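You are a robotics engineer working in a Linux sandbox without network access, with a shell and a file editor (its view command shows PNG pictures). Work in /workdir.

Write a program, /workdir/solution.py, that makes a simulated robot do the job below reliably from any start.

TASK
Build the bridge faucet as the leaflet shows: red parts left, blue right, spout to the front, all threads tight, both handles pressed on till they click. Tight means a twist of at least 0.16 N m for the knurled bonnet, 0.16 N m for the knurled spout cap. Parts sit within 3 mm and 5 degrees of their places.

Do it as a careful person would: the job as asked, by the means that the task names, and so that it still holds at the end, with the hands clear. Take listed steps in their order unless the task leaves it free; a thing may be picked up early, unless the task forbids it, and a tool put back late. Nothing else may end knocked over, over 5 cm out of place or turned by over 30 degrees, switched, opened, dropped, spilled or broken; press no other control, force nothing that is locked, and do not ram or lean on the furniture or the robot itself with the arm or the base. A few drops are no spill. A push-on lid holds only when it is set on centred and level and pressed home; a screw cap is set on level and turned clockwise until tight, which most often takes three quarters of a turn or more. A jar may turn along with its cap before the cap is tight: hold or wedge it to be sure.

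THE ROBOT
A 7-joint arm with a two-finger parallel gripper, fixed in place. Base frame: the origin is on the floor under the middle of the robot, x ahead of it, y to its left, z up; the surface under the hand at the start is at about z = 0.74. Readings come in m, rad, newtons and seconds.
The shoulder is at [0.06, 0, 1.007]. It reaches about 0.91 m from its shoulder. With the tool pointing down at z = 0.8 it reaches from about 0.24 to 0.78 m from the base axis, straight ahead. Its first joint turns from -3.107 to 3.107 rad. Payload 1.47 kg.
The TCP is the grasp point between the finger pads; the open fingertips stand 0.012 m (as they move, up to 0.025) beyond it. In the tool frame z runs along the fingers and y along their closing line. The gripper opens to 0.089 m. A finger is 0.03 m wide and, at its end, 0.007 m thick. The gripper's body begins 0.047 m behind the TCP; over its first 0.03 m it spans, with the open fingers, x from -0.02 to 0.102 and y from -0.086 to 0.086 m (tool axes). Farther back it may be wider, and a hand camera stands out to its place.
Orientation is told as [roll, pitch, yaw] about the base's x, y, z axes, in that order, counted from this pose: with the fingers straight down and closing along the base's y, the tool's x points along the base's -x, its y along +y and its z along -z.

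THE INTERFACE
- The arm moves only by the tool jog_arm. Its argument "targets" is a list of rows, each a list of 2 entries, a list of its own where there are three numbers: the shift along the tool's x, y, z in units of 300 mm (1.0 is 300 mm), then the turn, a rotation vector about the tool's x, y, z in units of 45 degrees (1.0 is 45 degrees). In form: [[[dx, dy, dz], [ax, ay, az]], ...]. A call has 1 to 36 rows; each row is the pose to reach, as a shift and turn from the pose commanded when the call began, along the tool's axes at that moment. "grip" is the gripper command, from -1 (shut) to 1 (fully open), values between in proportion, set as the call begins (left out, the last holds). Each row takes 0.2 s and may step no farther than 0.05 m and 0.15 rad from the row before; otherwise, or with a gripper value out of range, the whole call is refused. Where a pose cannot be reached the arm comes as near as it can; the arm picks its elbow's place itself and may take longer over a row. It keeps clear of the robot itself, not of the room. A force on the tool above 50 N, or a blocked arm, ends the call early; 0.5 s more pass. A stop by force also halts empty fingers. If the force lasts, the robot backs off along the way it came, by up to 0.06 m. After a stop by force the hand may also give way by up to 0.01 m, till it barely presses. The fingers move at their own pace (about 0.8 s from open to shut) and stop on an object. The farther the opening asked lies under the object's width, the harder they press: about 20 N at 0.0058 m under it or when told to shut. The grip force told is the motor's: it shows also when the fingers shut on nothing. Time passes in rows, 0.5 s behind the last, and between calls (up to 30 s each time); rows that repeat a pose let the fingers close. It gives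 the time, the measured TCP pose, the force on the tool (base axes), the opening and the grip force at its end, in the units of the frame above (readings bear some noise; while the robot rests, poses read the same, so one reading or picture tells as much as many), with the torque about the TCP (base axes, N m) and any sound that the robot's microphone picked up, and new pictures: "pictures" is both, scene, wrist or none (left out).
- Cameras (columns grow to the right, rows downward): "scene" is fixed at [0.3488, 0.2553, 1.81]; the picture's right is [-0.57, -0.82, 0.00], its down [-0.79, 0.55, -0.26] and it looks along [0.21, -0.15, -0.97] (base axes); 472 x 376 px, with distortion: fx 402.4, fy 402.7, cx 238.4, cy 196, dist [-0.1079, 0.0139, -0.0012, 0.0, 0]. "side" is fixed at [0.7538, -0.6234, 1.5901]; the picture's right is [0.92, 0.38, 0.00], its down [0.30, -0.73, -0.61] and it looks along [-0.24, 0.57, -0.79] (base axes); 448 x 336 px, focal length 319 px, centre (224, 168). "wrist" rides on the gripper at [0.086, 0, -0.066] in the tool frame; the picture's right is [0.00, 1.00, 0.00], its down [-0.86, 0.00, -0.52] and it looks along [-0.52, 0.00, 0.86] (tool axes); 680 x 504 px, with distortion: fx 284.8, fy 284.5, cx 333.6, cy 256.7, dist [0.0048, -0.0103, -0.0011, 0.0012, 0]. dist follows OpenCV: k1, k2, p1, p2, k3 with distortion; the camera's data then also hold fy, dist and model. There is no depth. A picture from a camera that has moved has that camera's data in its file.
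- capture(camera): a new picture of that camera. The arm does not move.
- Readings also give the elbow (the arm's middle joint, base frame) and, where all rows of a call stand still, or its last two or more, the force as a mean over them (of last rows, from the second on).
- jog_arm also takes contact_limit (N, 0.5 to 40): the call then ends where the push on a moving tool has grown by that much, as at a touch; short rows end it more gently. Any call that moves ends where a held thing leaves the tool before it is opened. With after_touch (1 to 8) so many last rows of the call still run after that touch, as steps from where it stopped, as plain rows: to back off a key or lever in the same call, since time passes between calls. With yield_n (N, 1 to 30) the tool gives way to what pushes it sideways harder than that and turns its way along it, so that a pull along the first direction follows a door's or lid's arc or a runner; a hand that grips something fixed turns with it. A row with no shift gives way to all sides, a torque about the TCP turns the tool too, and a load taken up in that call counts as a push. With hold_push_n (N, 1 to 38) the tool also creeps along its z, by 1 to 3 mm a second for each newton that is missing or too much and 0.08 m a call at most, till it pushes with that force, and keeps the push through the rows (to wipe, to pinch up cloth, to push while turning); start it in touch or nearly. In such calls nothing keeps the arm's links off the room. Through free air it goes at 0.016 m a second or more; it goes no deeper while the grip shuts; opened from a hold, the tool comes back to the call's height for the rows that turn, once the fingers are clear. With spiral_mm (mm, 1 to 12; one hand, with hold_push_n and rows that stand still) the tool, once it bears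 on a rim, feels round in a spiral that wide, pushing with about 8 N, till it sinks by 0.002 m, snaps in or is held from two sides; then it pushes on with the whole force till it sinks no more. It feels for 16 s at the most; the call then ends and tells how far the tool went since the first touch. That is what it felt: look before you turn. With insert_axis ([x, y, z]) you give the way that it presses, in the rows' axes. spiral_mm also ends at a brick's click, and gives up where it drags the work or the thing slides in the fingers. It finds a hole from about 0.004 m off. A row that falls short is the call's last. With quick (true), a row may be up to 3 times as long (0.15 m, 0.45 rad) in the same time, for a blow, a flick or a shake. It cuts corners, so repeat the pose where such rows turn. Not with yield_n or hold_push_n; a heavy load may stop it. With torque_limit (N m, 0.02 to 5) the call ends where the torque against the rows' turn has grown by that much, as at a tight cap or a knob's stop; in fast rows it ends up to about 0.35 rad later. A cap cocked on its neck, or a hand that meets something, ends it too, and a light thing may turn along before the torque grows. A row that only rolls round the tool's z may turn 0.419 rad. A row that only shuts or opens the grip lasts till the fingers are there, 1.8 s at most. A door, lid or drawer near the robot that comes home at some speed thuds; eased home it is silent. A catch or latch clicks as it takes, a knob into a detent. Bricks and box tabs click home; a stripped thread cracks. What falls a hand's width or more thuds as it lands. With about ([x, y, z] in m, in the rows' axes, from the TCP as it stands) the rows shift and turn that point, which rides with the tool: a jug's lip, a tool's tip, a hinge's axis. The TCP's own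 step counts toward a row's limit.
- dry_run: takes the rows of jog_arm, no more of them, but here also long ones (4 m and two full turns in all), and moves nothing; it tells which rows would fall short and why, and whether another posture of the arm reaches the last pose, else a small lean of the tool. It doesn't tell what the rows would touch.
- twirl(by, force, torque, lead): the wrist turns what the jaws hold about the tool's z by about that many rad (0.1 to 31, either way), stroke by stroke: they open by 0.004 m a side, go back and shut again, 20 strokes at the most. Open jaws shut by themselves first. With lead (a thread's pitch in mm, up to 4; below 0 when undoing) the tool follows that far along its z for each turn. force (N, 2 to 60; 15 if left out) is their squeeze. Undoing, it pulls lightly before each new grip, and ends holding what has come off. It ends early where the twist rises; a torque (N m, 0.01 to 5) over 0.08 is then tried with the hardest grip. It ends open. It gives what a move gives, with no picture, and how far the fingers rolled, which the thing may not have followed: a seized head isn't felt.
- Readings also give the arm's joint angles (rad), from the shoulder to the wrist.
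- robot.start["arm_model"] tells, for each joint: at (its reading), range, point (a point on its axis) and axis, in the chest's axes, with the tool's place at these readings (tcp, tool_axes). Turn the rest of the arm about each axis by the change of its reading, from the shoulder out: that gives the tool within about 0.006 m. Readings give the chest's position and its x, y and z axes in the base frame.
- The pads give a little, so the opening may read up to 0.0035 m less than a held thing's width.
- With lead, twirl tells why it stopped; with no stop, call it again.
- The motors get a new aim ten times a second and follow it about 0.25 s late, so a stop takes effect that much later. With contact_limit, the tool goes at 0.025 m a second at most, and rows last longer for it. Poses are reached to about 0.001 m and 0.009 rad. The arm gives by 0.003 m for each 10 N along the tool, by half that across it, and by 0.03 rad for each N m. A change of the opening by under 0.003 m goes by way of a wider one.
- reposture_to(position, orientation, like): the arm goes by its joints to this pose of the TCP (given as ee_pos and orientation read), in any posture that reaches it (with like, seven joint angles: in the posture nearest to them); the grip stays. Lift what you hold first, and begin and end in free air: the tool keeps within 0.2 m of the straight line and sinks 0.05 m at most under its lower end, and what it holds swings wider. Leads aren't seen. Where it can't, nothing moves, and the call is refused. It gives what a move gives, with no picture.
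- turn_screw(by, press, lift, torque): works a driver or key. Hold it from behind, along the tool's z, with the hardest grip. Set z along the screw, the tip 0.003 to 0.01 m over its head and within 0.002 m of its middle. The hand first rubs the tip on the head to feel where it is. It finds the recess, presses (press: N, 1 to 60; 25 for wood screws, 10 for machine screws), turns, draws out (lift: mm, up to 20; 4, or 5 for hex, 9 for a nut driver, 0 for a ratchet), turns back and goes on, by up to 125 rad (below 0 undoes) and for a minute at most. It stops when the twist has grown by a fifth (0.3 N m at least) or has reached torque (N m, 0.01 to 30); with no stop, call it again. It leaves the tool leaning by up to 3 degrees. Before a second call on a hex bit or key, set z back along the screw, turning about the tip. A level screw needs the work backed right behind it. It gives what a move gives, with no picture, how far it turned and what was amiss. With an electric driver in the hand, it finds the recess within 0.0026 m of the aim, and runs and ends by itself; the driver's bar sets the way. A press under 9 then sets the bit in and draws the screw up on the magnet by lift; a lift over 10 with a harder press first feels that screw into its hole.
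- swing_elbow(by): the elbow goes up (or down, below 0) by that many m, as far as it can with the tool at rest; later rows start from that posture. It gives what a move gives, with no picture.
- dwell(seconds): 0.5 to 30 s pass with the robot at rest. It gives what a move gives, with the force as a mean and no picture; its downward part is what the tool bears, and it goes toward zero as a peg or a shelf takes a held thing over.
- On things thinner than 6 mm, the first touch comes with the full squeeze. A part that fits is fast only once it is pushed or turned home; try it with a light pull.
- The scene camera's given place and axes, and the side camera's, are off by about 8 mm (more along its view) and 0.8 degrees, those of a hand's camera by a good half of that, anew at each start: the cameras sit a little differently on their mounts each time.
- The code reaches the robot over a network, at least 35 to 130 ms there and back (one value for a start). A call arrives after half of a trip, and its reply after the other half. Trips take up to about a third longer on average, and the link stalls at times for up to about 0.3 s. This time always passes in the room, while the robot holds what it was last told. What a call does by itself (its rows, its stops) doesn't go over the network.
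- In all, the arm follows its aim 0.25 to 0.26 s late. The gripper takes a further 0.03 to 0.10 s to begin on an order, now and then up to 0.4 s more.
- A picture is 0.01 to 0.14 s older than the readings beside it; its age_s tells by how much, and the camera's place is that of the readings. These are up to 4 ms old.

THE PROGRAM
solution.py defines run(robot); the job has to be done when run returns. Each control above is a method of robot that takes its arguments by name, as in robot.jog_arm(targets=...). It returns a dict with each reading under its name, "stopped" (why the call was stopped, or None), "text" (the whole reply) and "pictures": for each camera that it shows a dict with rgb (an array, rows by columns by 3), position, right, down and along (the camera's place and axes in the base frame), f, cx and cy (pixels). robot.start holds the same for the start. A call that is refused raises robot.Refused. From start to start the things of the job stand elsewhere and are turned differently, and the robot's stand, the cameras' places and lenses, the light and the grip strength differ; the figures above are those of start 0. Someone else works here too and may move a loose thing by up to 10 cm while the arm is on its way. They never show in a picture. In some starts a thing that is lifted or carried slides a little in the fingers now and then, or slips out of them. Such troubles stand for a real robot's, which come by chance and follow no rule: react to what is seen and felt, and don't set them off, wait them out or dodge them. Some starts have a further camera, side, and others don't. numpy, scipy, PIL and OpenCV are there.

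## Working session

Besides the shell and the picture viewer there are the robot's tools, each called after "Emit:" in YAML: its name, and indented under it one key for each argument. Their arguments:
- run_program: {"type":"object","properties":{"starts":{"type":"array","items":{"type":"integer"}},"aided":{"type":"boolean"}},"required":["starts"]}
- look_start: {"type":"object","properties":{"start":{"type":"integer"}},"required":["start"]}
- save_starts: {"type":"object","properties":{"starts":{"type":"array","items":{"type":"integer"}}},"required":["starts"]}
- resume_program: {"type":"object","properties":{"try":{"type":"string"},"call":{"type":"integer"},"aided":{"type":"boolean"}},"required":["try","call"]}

Start 0 reads:
time_s: 0.0
ee_pos: [0.3739, -0.1177, 1.0704]
orientation: [0.0, 0.0, 0.0]
wrist_force: [-0.8, 0.5, 0.1]
wrist_torque: [-0.02, -0.06, -0.01]
width: 0.0889
gripper_force: 0.1
joint angles: [-1.485, -0.78, 0.756, 2.171, 0.503, 1.592, 2.257]
elbow: [0.0793, 0.1813, 1.2426]
chest position: [0.0001, -0.0001, 1.0069]
chest axes: [[1.0, 0.0, 0.0], [0.0, 1.0, 0.0], [0.0, 0.0, 1.0]]
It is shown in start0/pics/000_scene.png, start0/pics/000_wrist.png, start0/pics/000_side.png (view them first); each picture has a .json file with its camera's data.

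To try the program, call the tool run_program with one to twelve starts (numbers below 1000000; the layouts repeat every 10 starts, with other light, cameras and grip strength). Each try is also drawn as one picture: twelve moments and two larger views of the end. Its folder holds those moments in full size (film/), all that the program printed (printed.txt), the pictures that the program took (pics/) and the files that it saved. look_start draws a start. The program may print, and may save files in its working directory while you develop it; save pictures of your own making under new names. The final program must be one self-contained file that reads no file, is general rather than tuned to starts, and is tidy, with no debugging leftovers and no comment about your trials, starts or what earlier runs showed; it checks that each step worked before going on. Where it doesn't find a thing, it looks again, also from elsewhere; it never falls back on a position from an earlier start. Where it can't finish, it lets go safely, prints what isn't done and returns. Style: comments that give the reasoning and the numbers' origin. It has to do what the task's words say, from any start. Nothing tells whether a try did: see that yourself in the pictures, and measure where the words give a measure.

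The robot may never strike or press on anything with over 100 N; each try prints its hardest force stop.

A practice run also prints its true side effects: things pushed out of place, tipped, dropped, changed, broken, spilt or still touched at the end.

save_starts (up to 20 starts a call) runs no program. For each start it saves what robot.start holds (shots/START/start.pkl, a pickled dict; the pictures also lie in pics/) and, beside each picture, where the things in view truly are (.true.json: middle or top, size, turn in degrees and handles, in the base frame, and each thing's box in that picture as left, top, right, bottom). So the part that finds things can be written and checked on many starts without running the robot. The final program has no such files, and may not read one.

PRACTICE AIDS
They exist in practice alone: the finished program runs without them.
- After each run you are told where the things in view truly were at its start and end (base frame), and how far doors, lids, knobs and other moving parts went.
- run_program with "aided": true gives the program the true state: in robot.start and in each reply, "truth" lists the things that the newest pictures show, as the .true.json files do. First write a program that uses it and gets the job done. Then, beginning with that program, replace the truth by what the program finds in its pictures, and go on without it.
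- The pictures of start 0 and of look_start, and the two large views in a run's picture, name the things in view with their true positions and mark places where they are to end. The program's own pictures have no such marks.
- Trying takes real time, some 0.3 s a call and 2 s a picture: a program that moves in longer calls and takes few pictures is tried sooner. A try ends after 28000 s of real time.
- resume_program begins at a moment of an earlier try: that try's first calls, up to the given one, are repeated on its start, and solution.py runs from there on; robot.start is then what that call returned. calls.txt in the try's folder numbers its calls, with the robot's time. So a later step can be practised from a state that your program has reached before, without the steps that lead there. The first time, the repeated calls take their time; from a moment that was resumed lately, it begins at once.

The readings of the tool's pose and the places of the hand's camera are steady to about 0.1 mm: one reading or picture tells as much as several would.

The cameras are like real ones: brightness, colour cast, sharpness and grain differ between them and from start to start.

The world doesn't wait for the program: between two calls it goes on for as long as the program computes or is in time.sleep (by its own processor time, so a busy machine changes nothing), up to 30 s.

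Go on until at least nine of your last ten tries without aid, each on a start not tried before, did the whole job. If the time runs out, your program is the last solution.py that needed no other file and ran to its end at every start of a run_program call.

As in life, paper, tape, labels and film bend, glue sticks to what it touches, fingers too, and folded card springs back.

```bash
cd /workdir && ls -laR . | head -50 && cat start0/pics/*.json
```

```text
.:
total 16
drwxr-xr-x  4 agent agent 4096 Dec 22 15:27 .
drwxr-xr-x 22 root  root  4096 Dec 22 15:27 ..
drwxr-xr-x  2 agent agent 4096 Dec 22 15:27 pics
drwxr-xr-x  3 agent agent 4096 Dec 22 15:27 start0

./pics:
total 8
drwxr-xr-x 2 agent agent 4096 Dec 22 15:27 .
drwxr-xr-x 4 agent agent 4096 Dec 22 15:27 ..

./start0:
total 12
drwxr-xr-x 3 agent agent 4096 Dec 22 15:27 .
drwxr-xr-x 4 agent agent 4096 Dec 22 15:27 ..
drwxr-xr-x 2 agent agent 4096 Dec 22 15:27 pics

./start0/pics:
total 948
drwxr-xr-x 2 agent agent   4096 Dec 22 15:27 .
drwxr-xr-x 3 agent agent   4096 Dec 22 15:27 ..
-rw-r--r-- 1 agent agent    273 Jan  1  1970 000_scene.json
-rw-r--r-- 1 agent agent 262568 Jan  1  1970 000_scene.png
-rw-r--r-- 1 agent agent    195 Jan  1  1970 000_side.json
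-rw-r--r-- 1 agent agent 248506 Jan  1  1970 000_side.png
-rw-r--r-- 1 agent agent    276 Jan  1  1970 000_wrist.json
-rw-r--r-- 1 agent agent 433375 Jan  1  1970 000_wrist.png
{"position": [0.3488, 0.2553, 1.81], "right": [-0.5706, -0.8212, 0.0], "down": [-0.7932, 0.5511, -0.2589], "along": [0.2127, -0.1478, -0.9659], "f": 402.4, "cx": 238.4, "cy": 196.0, "fy": 402.7, "dist": [-0.1079, 0.0139, -0.0012, 0.0, 0], "model": "radial", "age_s": 0.034}{"position": [0.7538, -0.6234, 1.5901], "right": [0.923, 0.3847, 0.0], "down": [0.304, -0.7294, -0.6128], "along": [-0.2358, 0.5657, -0.7902], "f": 318.6, "cx": 224.0, "cy": 168.0, "age_s": 0.02}{"position": [0.2883, -0.1169, 1.1364], "right": [0.0011, 1.0, -0.001], "down": [0.8564, -0.0005, 0.5162], "along": [0.5162, -0.0015, -0.8564], "f": 284.8, "cx": 333.6, "cy": 256.7, "fy": 284.5, "dist": [0.0048, -0.0103, -0.0011, 0.0012, 0], "model": "radial", "age_s": 0.039}
```

View /workdir/start0/pics/000_scene.png

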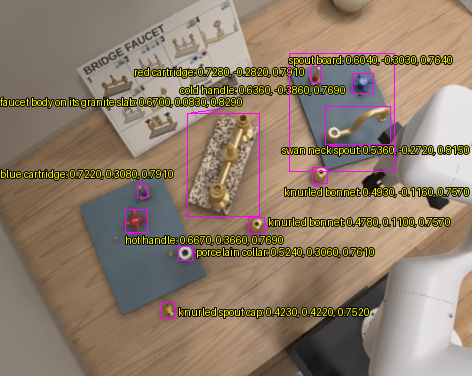

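View /workdir/start0/pics/000_wrist.png

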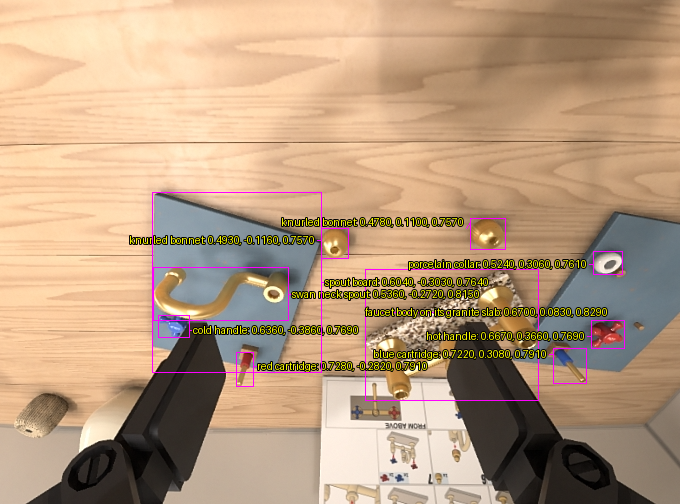

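View /workdir/start0/pics/000_side.png

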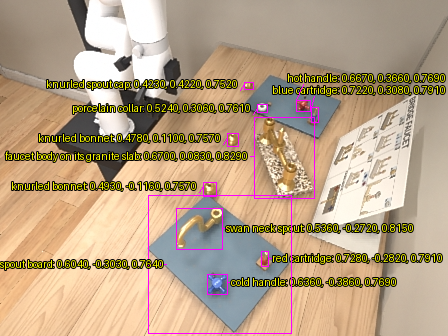

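Emit:
save_starts:
  starts: [0,1,2,3,4,5,6,7,8,9,10,11,12,13,14,15,16,17,18,19]

```text
shots/0: start.pkl, pics/000_scene.true.json, pics/000_wrist.true.json, pics/000_side.true.json
shots/1: start.pkl, pics/000_scene.true.json, pics/000_wrist.true.json, pics/000_side.true.json
shots/2: start.pkl, pics/000_scene.true.json, pics/000_wrist.true.json, pics/000_side.true.json
shots/3: start.pkl, pics/000_scene.true.json, pics/000_wrist.true.json, pics/000_side.true.json
shots/4: start.pkl, pics/000_scene.true.json, pics/000_wrist.true.json, pics/000_side.true.json
shots/5: start.pkl, pics/000_scene.true.json, pics/000_wrist.true.json, pics/000_side.true.json
shots/6: start.pkl, pics/000_scene.true.json, pics/000_wrist.true.json, pics/000_side.true.json
shots/7: start.pkl, pics/000_scene.true.json, pics/000_wrist.true.json, pics/000_side.true.json
shots/8: start.pkl, pics/000_scene.true.json, pics/000_wrist.true.json, pics/000_side.true.json
shots/9: start.pkl, pics/000_scene.true.json, pics/000_wrist.true.json, pics/000_side.true.json
shots/10: start.pkl, pics/000_scene.true.json, pics/000_wrist.true.json, pics/000_side.true.json
shots/11: start.pkl, pics/000_scene.true.json, pics/000_wrist.true.json, pics/000_side.true.json
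shots/12: start.pkl, pics/000_scene.true.json, pics/000_wrist.true.json, pics/000_side.true.json
shots/13: start.pkl, pics/000_scene.true.json, pics/000_wrist.true.json, pics/000_side.true.json
shots/14: start.pkl, pics/000_scene.true.json, pics/000_wrist.true.json, pics/000_side.true.json
shots/15: start.pkl, pics/000_scene.true.json, pics/000_wrist.true.json, pics/000_side.true.json
shots/16: start.pkl, pics/000_scene.true.json, pics/000_wrist.true.json, pics/000_side.true.json
shots/17: start.pkl, pics/000_scene.true.json, pics/000_wrist.true.json, pics/000_side.true.json
shots/18: start.pkl, pics/000_scene.true.json, pics/000_wrist.true.json, pics/000_side.true.json
shots/19: start.pkl, pics/000_scene.true.json, pics/000_wrist.true.json, pics/000_side.true.json
```

```bash
cd /workdir && ls shots/0/pics && cat shots/0/pics/000_scene.true.json && python3 -c "
import pickle
d=pickle.load(open('shots/0/start.pkl','rb'))
for k,v in d.items():
    if k=='pictures':
        for c,p in v.items(): print(c,{a:(b if a!='rgb' else b.shape) for a,b in p.items()})
    else: print(k,v)
"; nproc; free -g; python3 -V; pip list 2>/dev/null
```

```text
000_scene.json
000_scene.png
000_scene.true.json
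000_side.json
000_side.png
000_side.true.json
000_wrist.json
000_wrist.png
000_wrist.true.json
{"time_s": 0.0, "things": [{"name": "faucet body on its granite slab", "centre": [0.67, 0.083, 0.829], "size": [0.27, 0.116, 0.178], "yaw": 126.0, "tilt": 0, "foot_top_z": [0.74, 0.918], "box": [187, 113, 259, 216]}, {"name": "red cartridge", "centre": [0.728, -0.282, 0.791], "size": [0.017, 0.017, 0.074], "yaw": -109.0, "tilt": 0, "foot_top_z": [0.754, 0.828], "box": [311, 66, 320, 82]}, {"name": "blue cartridge", "centre": [0.722, 0.308, 0.791], "size": [0.017, 0.017, 0.074], "yaw": -99.0, "tilt": 0, "foot_top_z": [0.754, 0.828], "box": [137, 185, 147, 197]}, {"name": "porcelain collar", "centre": [0.524, 0.306, 0.761], "size": [0.036, 0.034, 0.014], "yaw": -34.0, "tilt": 0, "foot_top_z": [0.754, 0.768], "box": [178, 246, 192, 260]}, {"name": "swan neck spout", "centre": [0.536, -0.272, 0.815], "size": [0.032, 0.162, 0.126], "yaw": -19.0, "tilt": 2, "foot_top_z": [0.749, 0.882], "box": [325, 106, 390, 144]}, {"name": "knurled bonnet", "centre": [0.478, 0.11, 0.757], "size": [0.04, 0.038, 0.034], "yaw": 77.0, "tilt": 0, "foot_top_z": [0.74, 0.774], "box": [248, 217, 264, 233]}, {"name": "hot handle", "centre": [0.667, 0.366, 0.769], "size": [0.062, 0.062, 0.03], "yaw": 70.0, "tilt": 0, "foot_top_z": [0.754, 0.784], "box": [125, 209, 147, 232]}, {"name": "knurled bonnet", "centre": [0.493, -0.116, 0.757], "size": [0.04, 0.038, 0.034], "yaw": -78.0, "tilt": 0, "foot_top_z": [0.74, 0.774], "box": [312, 167, 327, 183]}, {"name": "cold handle", "centre": [0.636, -0.386, 0.769], "size": [0.062, 0.062, 0.03], "yaw": -114.0, "tilt": 0, "foot_top_z": [0.754, 0.784], "box": [352, 73, 373, 93]}, {"name": "knurled spout cap", "centre": [0.423, 0.422, 0.752], "size": [0.03, 0.03, 0.036], "yaw":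 73.0, "tilt": 114, "foot_top_z": [0.727, 0.777], "box": [161, 302, 174, 318]}, {"name": "spout board", "centre": [0.604, -0.303, 0.764], "size": [0.24, 0.32, 0.048], "yaw": -109.0, "tilt": 0, "foot_top_z": [0.74, 0.788], "box": [289, 53, 394, 171]}]}stopped None
text time_s: 0.0
ee_pos: [0.3739, -0.1177, 1.0704]
orientation: [0.0, 0.0, 0.0]
wrist_force: [-0.8, 0.5, 0.1]
wrist_torque: [-0.02, -0.06, -0.01]
width: 0.0889
gripper_force: 0.1
joint angles: [-1.485, -0.78, 0.756, 2.171, 0.503, 1.592, 2.257]
elbow: [0.0793, 0.1813, 1.2426]
chest position: [0.0001, -0.0001, 1.0069]
chest axes: [[1.0, 0.0, 0.0], [0.0, 1.0, 0.0], [0.0, 0.0, 1.0]]
time_s 0.0
ee_pos [0.3739, -0.1177, 1.0704]
orientation [0.0, 0.0, 0.0]
wrist_force [-0.8, 0.5, 0.1]
wrist_torque [-0.02, -0.06, -0.01]
width 0.0889
gripper_force 0.1
joint angles [-1.485, -0.78, 0.756, 2.171, 0.503, 1.592, 2.257]
elbow [0.0793, 0.1813, 1.2426]
chest position [0.0001, -0.0001, 1.0069]
chest axes [[1.0, 0.0, 0.0], [0.0, 1.0, 0.0], [0.0, 0.0, 1.0]]
scene {'position': array([0.3488, 0.2553, 1.81  ]), 'right': array([-0.5706, -0.8212,  0.    ]), 'down': array([-0.7932,  0.5511, -0.2589]), 'along': array([ 0.2127, -0.1478, -0.9659]), 'f': 402.4, 'cx': 238.4, 'cy': 196.0, 'fy': 402.7, 'dist': array([-0.1079,  0.0139, -0.0012,  0.    ,  0.    ]), 'model': 'radial', 'age_s': 0.034, 'rgb': (376, 472, 3)}
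wrist {'position': array([ 0.2883, -0.1169,  1.1364]), 'right': array([ 0.0011,  1.    , -0.001 ]), 'down': array([ 8.564e-01, -5.000e-04,  5.162e-01]), 'along': array([ 0.5162, -0.0015, -0.8564]), 'f': 284.8, 'cx': 333.6, 'cy': 256.7, 'fy': 284.5, 'dist': array([ 0.0048, -0.0103, -0.0011,  0.0012,  0.    ]), 'model': 'radial', 'age_s': 0.039, 'rgb': (504, 680, 3)}
side {'position': array([ 0.7538, -0.6234,  1.5901]), 'right': array([0.923 , 0.3847, 0.    ]), 'down': array([ 0.304 , -0.7294, -0.6128]), 'along': array([-0.2358,  0.5657, -0.7902]), 'f': 318.6, 'cx': 224.0, 'cy': 168.0, 'age_s': 0.02, 'rgb': (336, 448, 3)}
arm_model {'at': [-1.48545, -0.77981, 0.75538, 2.17136, 0.50265, 1.59157, 2.25741], 'range': [[-3.05433, 3.05433], [-2.02458, 2.05949], [-3.05433, 3.05433], [-0.05236, 3.15905], [-3.05433, 3.05433], [-1.65806, 3.10669], [-3.05433, 3.05433]], 'point': [[0.06, 0.0, 0.0], [0.06, 0.0, 0.0], [0.0424, 0.2053, 0.2083], [0.0806, 0.1813, 0.2352], [0.3257, -0.0588, 0.3101], [0.3257, -0.0588, 0.3101], [0.3739, -0.1176, 0.2131]], 'axis': [[0.0, 0.0, 1.0], [0.9964, 0.0853, 0.0], [-0.06, 0.7006, 0.7111], [0.6838, 0.5478, -0.482], [0.6339, -0.7732, 0.0205], [0.7733, 0.634, -0.0004], [-0.0005, 0.0, -1.0]], 'slides': [False, False, False, False, False, False, False], 'tcp': [0.3738, -0.1176, 0.0633], 'tool_axes': [[-1.0, -0.0002, 0.0005], [-0.0002, 1.0, 0.0], [-0.0005, 0.0, -1.0]]}
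2
               total        used        free      shared  buff/cache   available
Mem:               3           0           3           0           0           3
Swap:              0           0           0
Python 3.13.15
```

```bash
cd /workdir && mkdir -p tmp && python3 -c "
import cv2,numpy as np
for cam in ['scene','wrist','side']:
    ims=[cv2.imread(f'shots/{i}/pics/000_{cam}.png') for i in range(12)]
    print([im.shape for im in ims])
    h=max(i.shape[0] for i in ims);w=max(i.shape[1] for i in ims)
    ims=[cv2.copyMakeBorder(i,0,h-i.shape[0],0,w-i.shape[1],0) for i in ims]
    cv2.imwrite(f'tmp/all_{cam}.png',np.vstack([np.hstack(ims[r*4:r*4+4]) for r in range(3)]))
"
```

```text
[(376, 472, 3), (376, 472, 3), (376, 472, 3), (376, 472, 3), (376, 472, 3), (376, 472, 3), (376, 472, 3), (376, 472, 3), (376, 472, 3), (376, 472, 3), (376, 472, 3), (376, 472, 3)]
[(504, 680, 3), (504, 680, 3), (504, 680, 3), (504, 680, 3), (504, 680, 3), (504, 680, 3), (504, 680, 3), (504, 680, 3), (504, 680, 3), (504, 680, 3), (504, 680, 3), (504, 680, 3)]
[(336, 448, 3), (336, 448, 3), (336, 448, 3), (336, 448, 3), (336, 448, 3), (336, 448, 3), (336, 448, 3), (336, 448, 3), (336, 448, 3), (336, 448, 3), (336, 448, 3), (336, 448, 3)]
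```

View /workdir/tmp/all_scene.png

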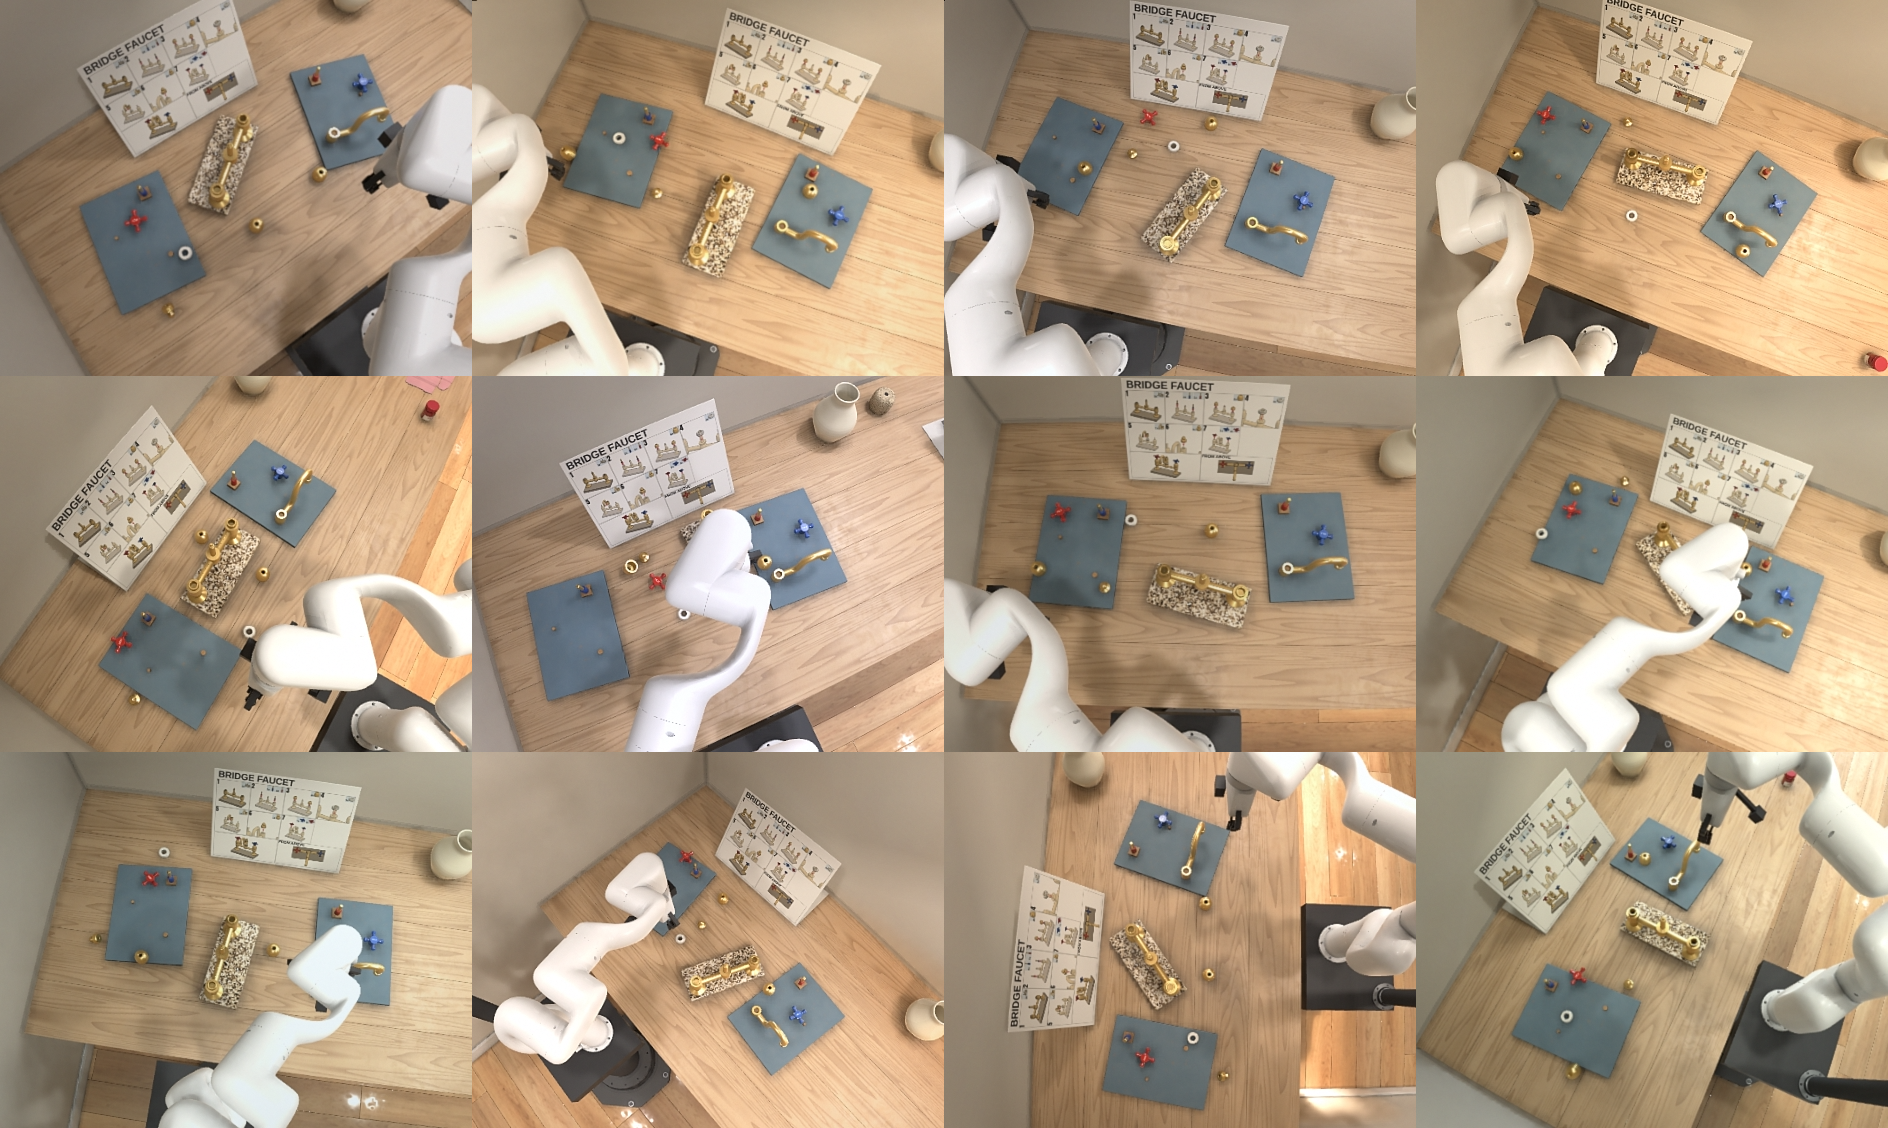

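View /workdir/tmp/all_wrist.png

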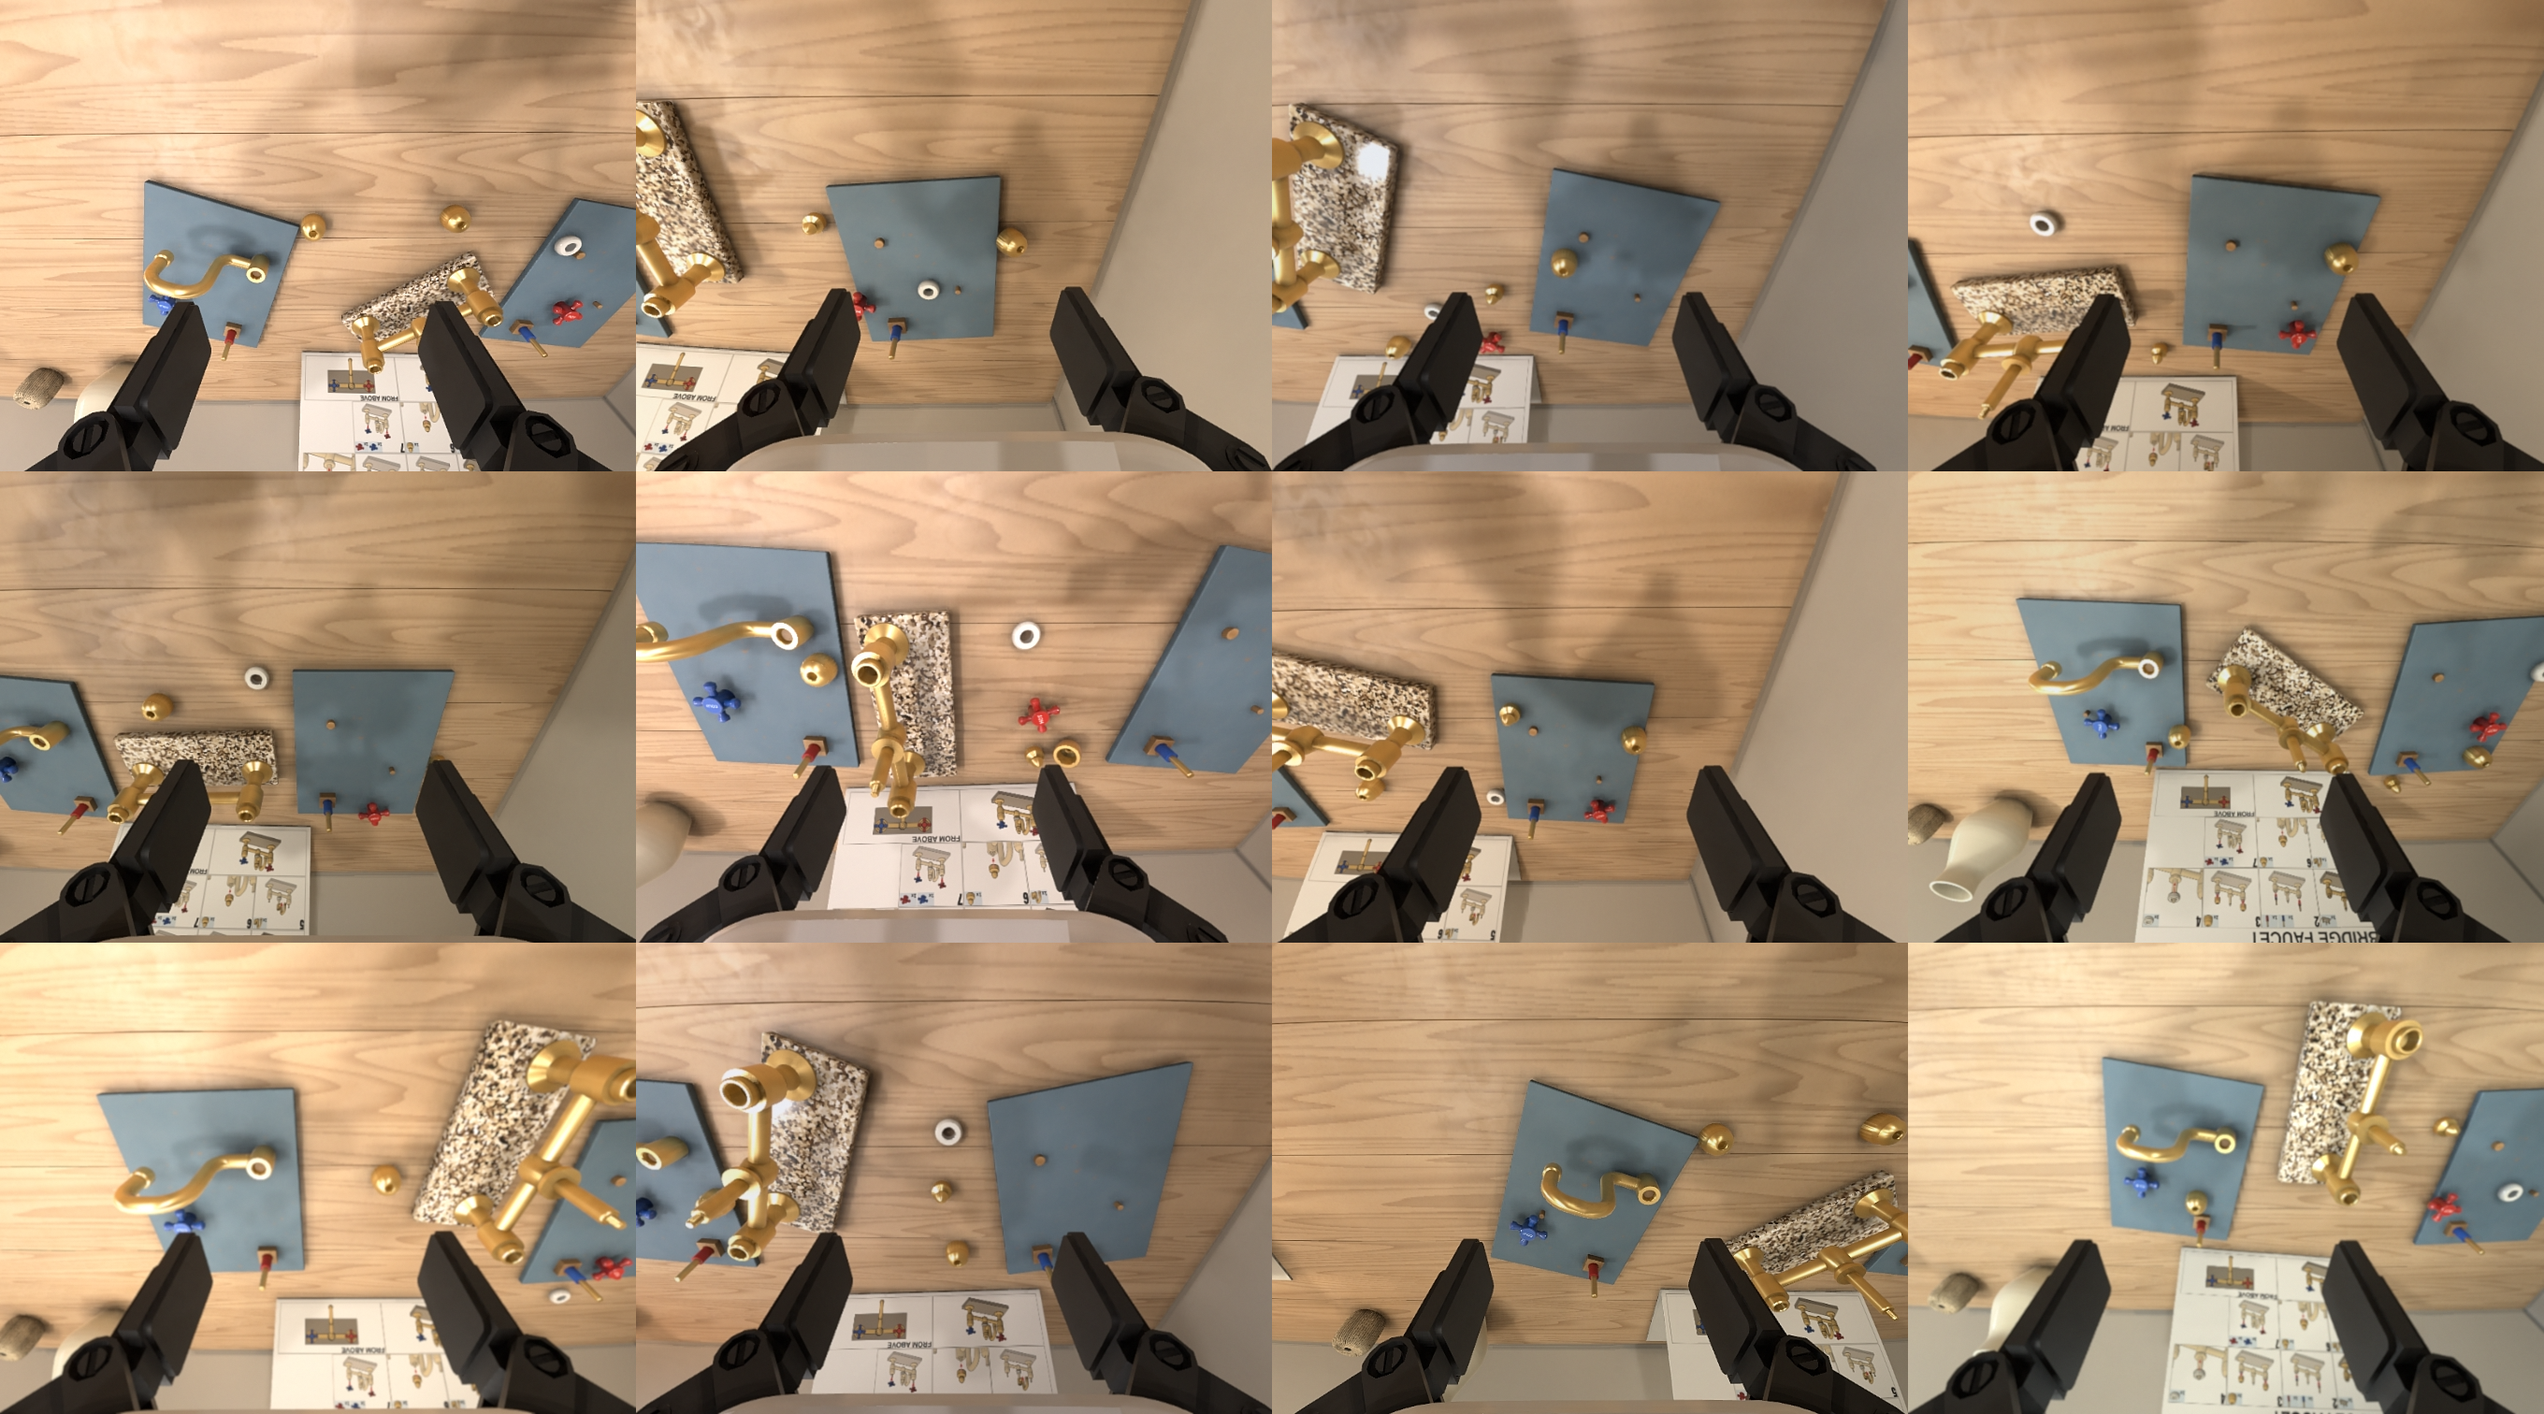

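```bash
cd /workdir && python3 -c "
import json,pickle
for i in range(20):
    seen={}
    for c in ['scene','wrist','side']:
        for t in json.load(open(f'shots/{i}/pics/000_{c}.true.json'))['things']:
            seen[(t['name'],tuple(t['centre']))]=t
    d=pickle.load(open(f'shots/{i}/start.pkl','rb'))
    print('---',i,d['ee_pos'],d['chest position'],d['joint angles'])
    if i<11:
      for k,t in sorted(seen.items()): print('  ',t['name'],t['centre'],t['size'],t['yaw'],t['tilt'],t['foot_top_z'], {a:b for a,b in t.items() if a not in ('name','centre','size','yaw','tilt','foot_top_z','box')})
"
```

```text
--- 0 [0.3739, -0.1177, 1.0704] [0.0001, -0.0001, 1.0069] [-1.485, -0.78, 0.756, 2.171, 0.503, 1.592, 2.257]
   blue cartridge [0.722, 0.308, 0.791] [0.017, 0.017, 0.074] -99.0 0 [0.754, 0.828] {}
   cold handle [0.636, -0.386, 0.769] [0.062, 0.062, 0.03] -114.0 0 [0.754, 0.784] {}
   faucet body on its granite slab [0.67, 0.083, 0.829] [0.27, 0.116, 0.178] 126.0 0 [0.74, 0.918] {}
   hot handle [0.667, 0.366, 0.769] [0.062, 0.062, 0.03] 70.0 0 [0.754, 0.784] {}
   knurled bonnet [0.478, 0.11, 0.757] [0.04, 0.038, 0.034] 77.0 0 [0.74, 0.774] {}
   knurled bonnet [0.493, -0.116, 0.757] [0.04, 0.038, 0.034] -78.0 0 [0.74, 0.774] {}
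   knurled spout cap [0.423, 0.422, 0.752] [0.03, 0.03, 0.036] 73.0 114 [0.727, 0.777] {}
   porcelain collar [0.524, 0.306, 0.761] [0.036, 0.034, 0.014] -34.0 0 [0.754, 0.768] {}
   red cartridge [0.728, -0.282, 0.791] [0.017, 0.017, 0.074] -109.0 0 [0.754, 0.828] {}
   spout board [0.604, -0.303, 0.764] [0.24, 0.32, 0.048] -109.0 0 [0.74, 0.788] {}
   swan neck spout [0.536, -0.272, 0.815] [0.032, 0.162, 0.126] -19.0 2 [0.749, 0.882] {}
--- 1 [0.4238, 0.3249, 1.0296] [-0.0001, 0.0001, 1.007] [0.696, 0.03, 0.033, 1.826, -0.002, 1.285, -2.412]
   blue cartridge [0.725, 0.229, 0.791] [0.017, 0.017, 0.074] -87.0 0 [0.754, 0.828] {}
   cold handle [0.61, -0.382, 0.769] [0.062, 0.062, 0.03] -99.0 0 [0.754, 0.784] {}
   collar board [0.612, 0.283, 0.753] [0.24, 0.32, 0.026] -87.0 0 [0.74, 0.766] {}
   faucet body on its granite slab [0.483, -0.075, 0.829] [0.27, 0.116, 0.178] -3.0 0 [0.74, 0.918] {}
   hot handle [0.662, 0.17, 0.769] [0.062, 0.062, 0.03] -100.0 0 [0.754, 0.784] {}
   knurled bonnet [0.546, 0.421, 0.763] [0.04, 0.038, 0.034] 129.0 23 [0.737, 0.79] {}
   knurled bonnet [0.656, -0.289, 0.771] [0.04, 0.038, 0.034] -78.0 0 [0.754, 0.788] {}
   knurled spout cap [0.516, 0.124, 0.758] [0.03, 0.03, 0.036] -88.0 0 [0.74, 0.776] {}
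   porcelain collar [0.636, 0.29, 0.761] [0.036, 0.034, 0.014] -26.0 0 [0.754, 0.768] {}
   red cartridge [0.707, -0.282, 0.791] [0.017, 0.017, 0.074] -99.0 0 [0.754, 0.828] {}
   swan neck spout [0.516, -0.303, 0.815] [0.032, 0.162, 0.126] -9.0 2 [0.749, 0.882] {}
--- 2 [0.4141, 0.2067, 1.0267] [-0.0001, 0.0, 1.0068] [1.14, -0.274, -0.545, 2.108, -0.147, 1.272, -2.487]
   blue cartridge [0.702, 0.176, 0.791] [0.017, 0.017, 0.074] -101.0 0 [0.754, 0.828] {}
   cold handle [0.594, -0.467, 0.769] [0.062, 0.062, 0.03] -18.0 0 [0.754, 0.784] {}
   collar board [0.606, 0.257, 0.753] [0.24, 0.32, 0.026] -101.0 0 [0.74, 0.766] {}
   faucet body on its granite slab [0.493, -0.136, 0.829] [0.27, 0.116, 0.178] 154.0 0 [0.74, 0.918] {}
   hot handle [0.767, 0.031, 0.755] [0.062, 0.062, 0.03] -134.0 0 [0.74, 0.77] {}
   knurled bonnet [0.567, 0.182, 0.771] [0.04, 0.038, 0.034] -68.0 0 [0.754, 0.788] {}
   knurled bonnet [0.787, -0.162, 0.757] [0.04, 0.038, 0.034] -178.0 0 [0.74, 0.774] {}
   knurled spout cap [0.645, 0.056, 0.758] [0.03, 0.03, 0.036] 134.0 0 [0.74, 0.776] {}
   porcelain collar [0.692, -0.062, 0.747] [0.036, 0.034, 0.014] -66.0 0 [0.74, 0.754] {}
   red cartridge [0.679, -0.377, 0.791] [0.017, 0.017, 0.074] -101.0 0 [0.754, 0.828] {}
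   swan neck spout [0.487, -0.393, 0.815] [0.032, 0.162, 0.126] -11.0 2 [0.749, 0.882] {}
--- 3 [0.3805, 0.2962, 1.0051] [-0.0002, -0.0, 1.0072] [0.703, -0.133, 0.04, 2.077, 0.005, 1.197, -2.4]
   blue cartridge [0.673, 0.28, 0.791] [0.017, 0.017, 0.074] -97.0 0 [0.754, 0.828] {}
   cold handle [0.658, -0.362, 0.769] [0.062, 0.062, 0.03] 126.0 0 [0.754, 0.784] {}
   collar board [0.571, 0.353, 0.753] [0.24, 0.32, 0.026] -97.0 0 [0.74, 0.766] {}
   faucet body on its granite slab [0.613, 0.001, 0.829] [0.27, 0.116, 0.178] -84.0 0 [0.74, 0.918] {}
   hot handle [0.66, 0.414, 0.769] [0.062, 0.062, 0.03] 2.0 0 [0.754, 0.784] {}
   knurled bonnet [0.485, -0.31, 0.771] [0.04, 0.038, 0.034] -150.0 0 [0.754, 0.788] {}
   knurled bonnet [0.512, 0.455, 0.771] [0.04, 0.038, 0.034] 159.0 0 [0.754, 0.788] {}
   knurled spout cap [0.739, 0.168, 0.758] [0.03, 0.03, 0.036] -54.0 0 [0.74, 0.776] {}
   porcelain collar [0.465, 0.045, 0.747] [0.036, 0.034, 0.014] 38.0 0 [0.74, 0.754] {}
   red cartridge [0.74, -0.296, 0.791] [0.017, 0.017, 0.074] -105.0 0 [0.754, 0.828] {}
   swan neck spout [0.548, -0.299, 0.815] [0.032, 0.162, 0.126] -15.0 2 [0.749, 0.882] {}
--- 4 [0.3901, 0.0346, 1.0516] [0.0001, -0.0, 1.007] [1.297, -0.857, -0.798, 2.227, -0.572, 1.59, -2.447]
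   blue cartridge [0.73, 0.065, 0.791] [0.017, 0.017, 0.074] -90.0 0 [0.754, 0.828] {}
   cold handle [0.637, -0.521, 0.769] [0.062, 0.062, 0.03] 175.0 0 [0.754, 0.784] {}
   collar board [0.62, 0.125, 0.753] [0.24, 0.32, 0.026] -90.0 0 [0.74, 0.766] {}
   faucet body on its granite slab [0.632, -0.165, 0.829] [0.27, 0.116, 0.178] -88.0 0 [0.74, 0.918] {}
   hot handle [0.754, 0.157, 0.769] [0.062, 0.062, 0.03] 102.0 0 [0.754, 0.784] {}
   knurled bonnet [0.522, -0.212, 0.757] [0.04, 0.038, 0.034] 103.0 0 [0.74, 0.774] {}
   knurled bonnet [0.737, -0.221, 0.757] [0.04, 0.038, 0.034] 58.0 0 [0.74, 0.774] {}
   knurled spout cap [0.643, 0.266, 0.758] [0.03, 0.03, 0.036] 87.0 0 [0.74, 0.776] {}
   porcelain collar [0.473, -0.049, 0.747] [0.036, 0.034, 0.014] 153.0 0 [0.74, 0.754] {}
   red cartridge [0.744, -0.42, 0.791] [0.017, 0.017, 0.074] -96.0 0 [0.754, 0.828] {}
   swan neck spout [0.555, -0.454, 0.815] [0.032, 0.162, 0.126] -6.0 2 [0.749, 0.882] {}
--- 5 [0.5326, -0.0403, 1.0211] [-0.0002, 0.0, 1.0068] [-1.909, -0.885, 1.297, 1.834, 0.841, 1.607, 2.426]
   blue cartridge [0.707, 0.301, 0.791] [0.017, 0.017, 0.074] -97.0 0 [0.754, 0.828] {}
   cold handle [0.618, -0.356, 0.769] [0.062, 0.062, 0.03] -94.0 0 [0.754, 0.784] {}
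   faucet body on its granite slab [0.64, -0.085, 0.829] [0.27, 0.116, 0.178] -177.0 0 [0.74, 0.918] {}
   hot handle [0.649, 0.099, 0.755] [0.062, 0.062, 0.03] -158.0 0 [0.74, 0.77] {}
   knurled bonnet [0.573, -0.206, 0.771] [0.04, 0.038, 0.034] 79.0 0 [0.754, 0.788] {}
   knurled bonnet [0.72, 0.159, 0.759] [0.04, 0.038, 0.034] 165.0 148 [0.735, 0.784] {}
   knurled spout cap [0.736, 0.11, 0.758] [0.03, 0.03, 0.036] -53.0 0 [0.74, 0.776] {}
   leaflet [0.907, -0.012, 0.873] [0.42, 0.193, 0.265] -88.0 0 [0.74, 1.005] {}
   porcelain collar [0.534, 0.066, 0.747] [0.036, 0.034, 0.014] -16.0 0 [0.74, 0.754] {}
   red cartridge [0.705, -0.246, 0.791] [0.017, 0.017, 0.074] -94.0 0 [0.754, 0.828] {}
   spout board [0.592, -0.299, 0.764] [0.24, 0.32, 0.048] -94.0 0 [0.74, 0.788] {}
   swan neck spout [0.517, -0.287, 0.815] [0.032, 0.162, 0.126] -4.0 2 [0.749, 0.882] {}
--- 6 [0.3698, 0.3577, 1.0416] [-0.0001, 0.0, 1.0069] [0.813, -0.021, 0.044, 1.85, 0.002, 1.312, -2.286]
   blue cartridge [0.712, 0.265, 0.791] [0.017, 0.017, 0.074] -94.0 0 [0.754, 0.828] {}
   cold handle [0.657, -0.359, 0.769] [0.062, 0.062, 0.03] 79.0 0 [0.754, 0.784] {}
   collar board [0.606, 0.332, 0.753] [0.24, 0.32, 0.026] -94.0 0 [0.74, 0.766] {}
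   faucet body on its granite slab [0.48, -0.012, 0.829] [0.27, 0.116, 0.178] -105.0 0 [0.74, 0.918] {}
   hot handle [0.71, 0.387, 0.769] [0.062, 0.062, 0.03] -66.0 0 [0.754, 0.784] {}
   knurled bonnet [0.545, 0.438, 0.771] [0.04, 0.038, 0.034] -129.0 0 [0.754, 0.788] {}
   knurled bonnet [0.67, -0.047, 0.757] [0.04, 0.038, 0.034] -152.0 0 [0.74, 0.774] {}
   knurled spout cap [0.497, 0.247, 0.772] [0.03, 0.03, 0.036] -118.0 0 [0.754, 0.79] {}
   porcelain collar [0.698, 0.186, 0.747] [0.036, 0.034, 0.014] 26.0 0 [0.74, 0.754] {}
   red cartridge [0.739, -0.254, 0.791] [0.017, 0.017, 0.074] -87.0 0 [0.754, 0.828] {}
   swan neck spout [0.557, -0.317, 0.815] [0.032, 0.162, 0.126] 3.0 2 [0.749, 0.882] {}
--- 7 [0.4484, -0.1142, 1.1027] [-0.0003, -0.0, 1.007] [-0.742, -0.265, 0.386, 1.906, 0.099, 1.484, 2.765]
   blue cartridge [0.721, 0.268, 0.791] [0.017, 0.017, 0.074] -86.0 0 [0.754, 0.828] {}
   cold handle [0.628, -0.323, 0.769] [0.062, 0.062, 0.03] 170.0 0 [0.754, 0.784] {}
   faucet body on its granite slab [0.583, 0.007, 0.829] [0.27, 0.116, 0.178] -124.0 0 [0.74, 0.918] {}
   hot handle [0.633, 0.377, 0.769] [0.062, 0.062, 0.03] -86.0 0 [0.754, 0.784] {}
   knurled bonnet [0.66, -0.188, 0.771] [0.04, 0.038, 0.034] 91.0 0 [0.754, 0.788] {}
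   knurled bonnet [0.71, 0.402, 0.771] [0.04, 0.038, 0.034] -29.0 0 [0.754, 0.788] {}
   knurled spout cap [0.802, 0.272, 0.758] [0.03, 0.03, 0.036] 78.0 0 [0.74, 0.776] {}
   porcelain collar [0.527, 0.431, 0.761] [0.036, 0.034, 0.014] -36.0 0 [0.754, 0.768] {}
   red cartridge [0.698, -0.24, 0.791] [0.017, 0.017, 0.074] -92.0 0 [0.754, 0.828] {}
   spout board [0.586, -0.296, 0.764] [0.24, 0.32, 0.048] -92.0 0 [0.74, 0.788] {}
   swan neck spout [0.511, -0.286, 0.815] [0.032, 0.162, 0.126] -2.0 2 [0.749, 0.882] {}
--- 8 [0.4231, -0.1878, 1.0167] [-0.0, 0.0002, 1.0072] [-0.768, -0.241, 0.262, 2.142, 0.065, 1.234, 2.608]
   blue cartridge [0.717, 0.266, 0.791] [0.017, 0.017, 0.074] -86.0 0 [0.754, 0.828] {}
   cold handle [0.603, -0.38, 0.769] [0.062, 0.062, 0.03] -89.0 0 [0.754, 0.784] {}
   faucet body on its granite slab [0.482, 0.045, 0.829] [0.27, 0.116, 0.178] -8.0 0 [0.74, 0.918] {}
   hot handle [0.709, 0.331, 0.769] [0.062, 0.062, 0.03] -133.0 0 [0.754, 0.784] {}
   knurled bonnet [0.458, 0.312, 0.771] [0.04, 0.038, 0.034] 34.0 0 [0.754, 0.788] {}
   knurled bonnet [0.538, -0.081, 0.757] [0.04, 0.038, 0.034] -96.0 0 [0.74, 0.774] {}
   knurled spout cap [0.496, 0.474, 0.752] [0.03, 0.03, 0.036] 74.0 114 [0.729, 0.775] {}
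   porcelain collar [0.817, 0.311, 0.747] [0.036, 0.034, 0.014] -52.0 0 [0.74, 0.754] {}
   red cartridge [0.681, -0.264, 0.791] [0.017, 0.017, 0.074] -89.0 0 [0.754, 0.828] {}
   spout board [0.572, -0.326, 0.764] [0.24, 0.32, 0.048] -89.0 0 [0.74, 0.788] {}
   swan neck spout [0.497, -0.32, 0.815] [0.032, 0.162, 0.126] 1.0 2 [0.749, 0.882] {}
--- 9 [0.4581, 0.0656, 1.0192] [0.0001, -0.0, 1.007] [0.911, -0.325, -0.658, 2.147, -0.206, 1.262, -2.8]
   blue cartridge [0.709, 0.223, 0.791] [0.017, 0.017, 0.074] -79.0 0 [0.754, 0.828] {}
   cold handle [0.607, -0.41, 0.769] [0.062, 0.062, 0.03] -17.0 0 [0.754, 0.784] {}
   collar board [0.59, 0.261, 0.753] [0.24, 0.32, 0.026] -79.0 0 [0.74, 0.766] {}
   faucet body on its granite slab [0.523, -0.133, 0.829] [0.27, 0.116, 0.178] 158.0 0 [0.74, 0.918] {}
   hot handle [0.723, 0.297, 0.769] [0.062, 0.062, 0.03] -95.0 0 [0.754, 0.784] {}
   knurled bonnet [0.599, -0.283, 0.771] [0.04, 0.038, 0.034] 178.0 0 [0.754, 0.788] {}
   knurled bonnet [0.716, 0.078, 0.757] [0.04, 0.038, 0.034] -87.0 0 [0.74, 0.774] {}
   knurled spout cap [0.589, 0.053, 0.758] [0.03, 0.03, 0.036] -130.0 0 [0.74, 0.776] {}
   porcelain collar [0.496, 0.064, 0.747] [0.036, 0.034, 0.014] -85.0 0 [0.74, 0.754] {}
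   red cartridge [0.695, -0.34, 0.791] [0.017, 0.017, 0.074] -95.0 0 [0.754, 0.828] {}
   swan neck spout [0.506, -0.375, 0.815] [0.032, 0.162, 0.126] -5.0 2 [0.749, 0.882] {}
--- 10 [0.4444, -0.296, 1.0291] [0.0001, 0.0001, 1.007] [-0.606, 0.021, -0.051, 1.838, 0.002, 1.281, 2.484]
   blue cartridge [0.722, 0.309, 0.791] [0.017, 0.017, 0.074] -99.0 0 [0.754, 0.828] {}
   cold handle [0.636, -0.386, 0.769] [0.062, 0.062, 0.03] -114.0 0 [0.754, 0.784] {}
   faucet body on its granite slab [0.67, 0.083, 0.829] [0.27, 0.116, 0.178] 126.0 0 [0.74, 0.918] {}
   hot handle [0.667, 0.366, 0.769] [0.062, 0.062, 0.03] 70.0 0 [0.754, 0.784] {}
   knurled bonnet [0.478, 0.11, 0.757] [0.04, 0.038, 0.034] 77.0 0 [0.74, 0.774] {}
   knurled bonnet [0.493, -0.116, 0.757] [0.04, 0.038, 0.034] -78.0 0 [0.74, 0.774] {}
   knurled spout cap [0.423, 0.423, 0.752] [0.03, 0.03, 0.036] 73.0 114 [0.727, 0.777] {}
   porcelain collar [0.524, 0.306, 0.761] [0.036, 0.034, 0.014] -34.0 0 [0.754, 0.768] {}
   red cartridge [0.728, -0.282, 0.791] [0.017, 0.017, 0.074] -109.0 0 [0.754, 0.828] {}
   spout board [0.604, -0.303, 0.764] [0.24, 0.32, 0.048] -109.0 0 [0.74, 0.788] {}
   swan neck spout [0.536, -0.272, 0.815] [0.032, 0.162, 0.126] -19.0 2 [0.749, 0.882] {}
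--- 11 [0.4508, -0.2457, 1.1093] [0.0, -0.0, 1.007] [-0.585, -0.049, 0.023, 1.688, 0.002, 1.503, 2.578]
--- 12 [0.2634, -0.2649, 1.074] [0.0, -0.0001, 1.007] [-0.913, -0.49, -0.002, 2.196, -0.002, 1.436, 2.227]
--- 13 [0.4424, -0.2996, 1.0316] [0.0001, 0.0001, 1.0069] [-0.614, 0.021, -0.051, 1.829, 0.002, 1.29, 2.475]
--- 14 [0.3564, 0.1657, 1.0897] [-0.0001, 0.0001, 1.0071] [1.089, -0.527, -0.428, 2.129, -0.211, 1.503, -2.412]
--- 15 [0.4935, -0.192, 1.0917] [-0.0001, 0.0001, 1.007] [-0.408, -0.012, -0.009, 1.698, 0.0, 1.456, 2.723]
--- 16 [0.4603, -0.2706, 1.0241] [0.0001, 0.0001, 1.007] [-0.555, 0.016, -0.042, 1.859, 0.002, 1.267, 2.545]
--- 17 [0.4204, -0.3293, 1.0513] [-0.0, -0.0001, 1.0069] [-0.684, 0.03, -0.058, 1.765, 0.002, 1.347, 2.398]
--- 18 [0.4132, 0.3387, 1.0397] [-0.0, -0.0, 1.007] [0.735, 0.033, 0.03, 1.794, -0.002, 1.316, -2.375]
--- 19 [0.4196, -0.1273, 1.0249] [-0.0, 0.0001, 1.0072] [-0.663, -0.342, 0.279, 2.204, 0.098, 1.269, 2.712]
```

```bash
cd /workdir && cat > solution.py <<'EOF'
import numpy as np, pickle, os, sys, time
from scipy.spatial.transform import Rotation as Rot, Slerp
R0=np.diag([-1.,1,-1])
def Rrpy(r,p,y): return Rot.from_euler('xyz',[r,p,y]).as_matrix()@R0
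class A:
    def __init__(s,robot):
        s.r=robot; s.last=robot.start; s.sync()
    def sync(s):
        s.p=np.array(s.last['ee_pos']); s.R=Rrpy(*s.last['orientation'])
    def move(s,p,R,step=0.04,**kw):
        p=np.array(p,float)
        rv=Rot.from_matrix(s.R.T@R).as_rotvec(); d=s.R.T@(p-s.p)
        n=int(max(1,np.ceil(np.linalg.norm(d)/step),np.ceil(np.linalg.norm(rv)/0.14)))
        rows=[[list(d*k/n/0.3),list(rv*k/n/(np.pi/4))] for k in range(1,n+1)]
        s.last=s.r.jog_arm(targets=rows,**kw)
        s.p,s.R=p,R
        print('->',p.round(4),s.last['text'].replace('\n',' | '))
        if s.last['stopped']: s.sync()
        return s.last
def run(robot):
    print(os.getcwd(), os.listdir('.'), sys.version, dir(robot))
    print(robot.start.keys())
    a=A(robot)
    a.move([0.45,-0.15,1.1],Rrpy(0,-0.4,-0.2))
    r=a.move([0.70,-0.12,1.02],Rrpy(0,-0.6,0),pictures='wrist')
    print(r.keys(), r.get('truth'))
    a.move([0.77,-0.12,1.0],Rrpy(0,-0.8,0),pictures='both')
    a.move([0.77,0.0,1.0],Rrpy(0,-0.8,0),pictures='wrist')
    a.move([0.77,0.12,1.0],Rrpy(0,-0.8,0),pictures='wrist')
    a.move([0.77,0.12,1.0],Rrpy(0,-1.2,0),pictures='wrist')
    a.move([0.77,0.0,1.0],Rrpy(0,-1.2,0),pictures='wrist')
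    r=robot.capture(camera='side'); print(r.keys(), r['text'])
    r=robot.dry_run(targets=[[[0,0,1],[0,0,0]]]); print(r)
EOF
```

```text
(no output)
```

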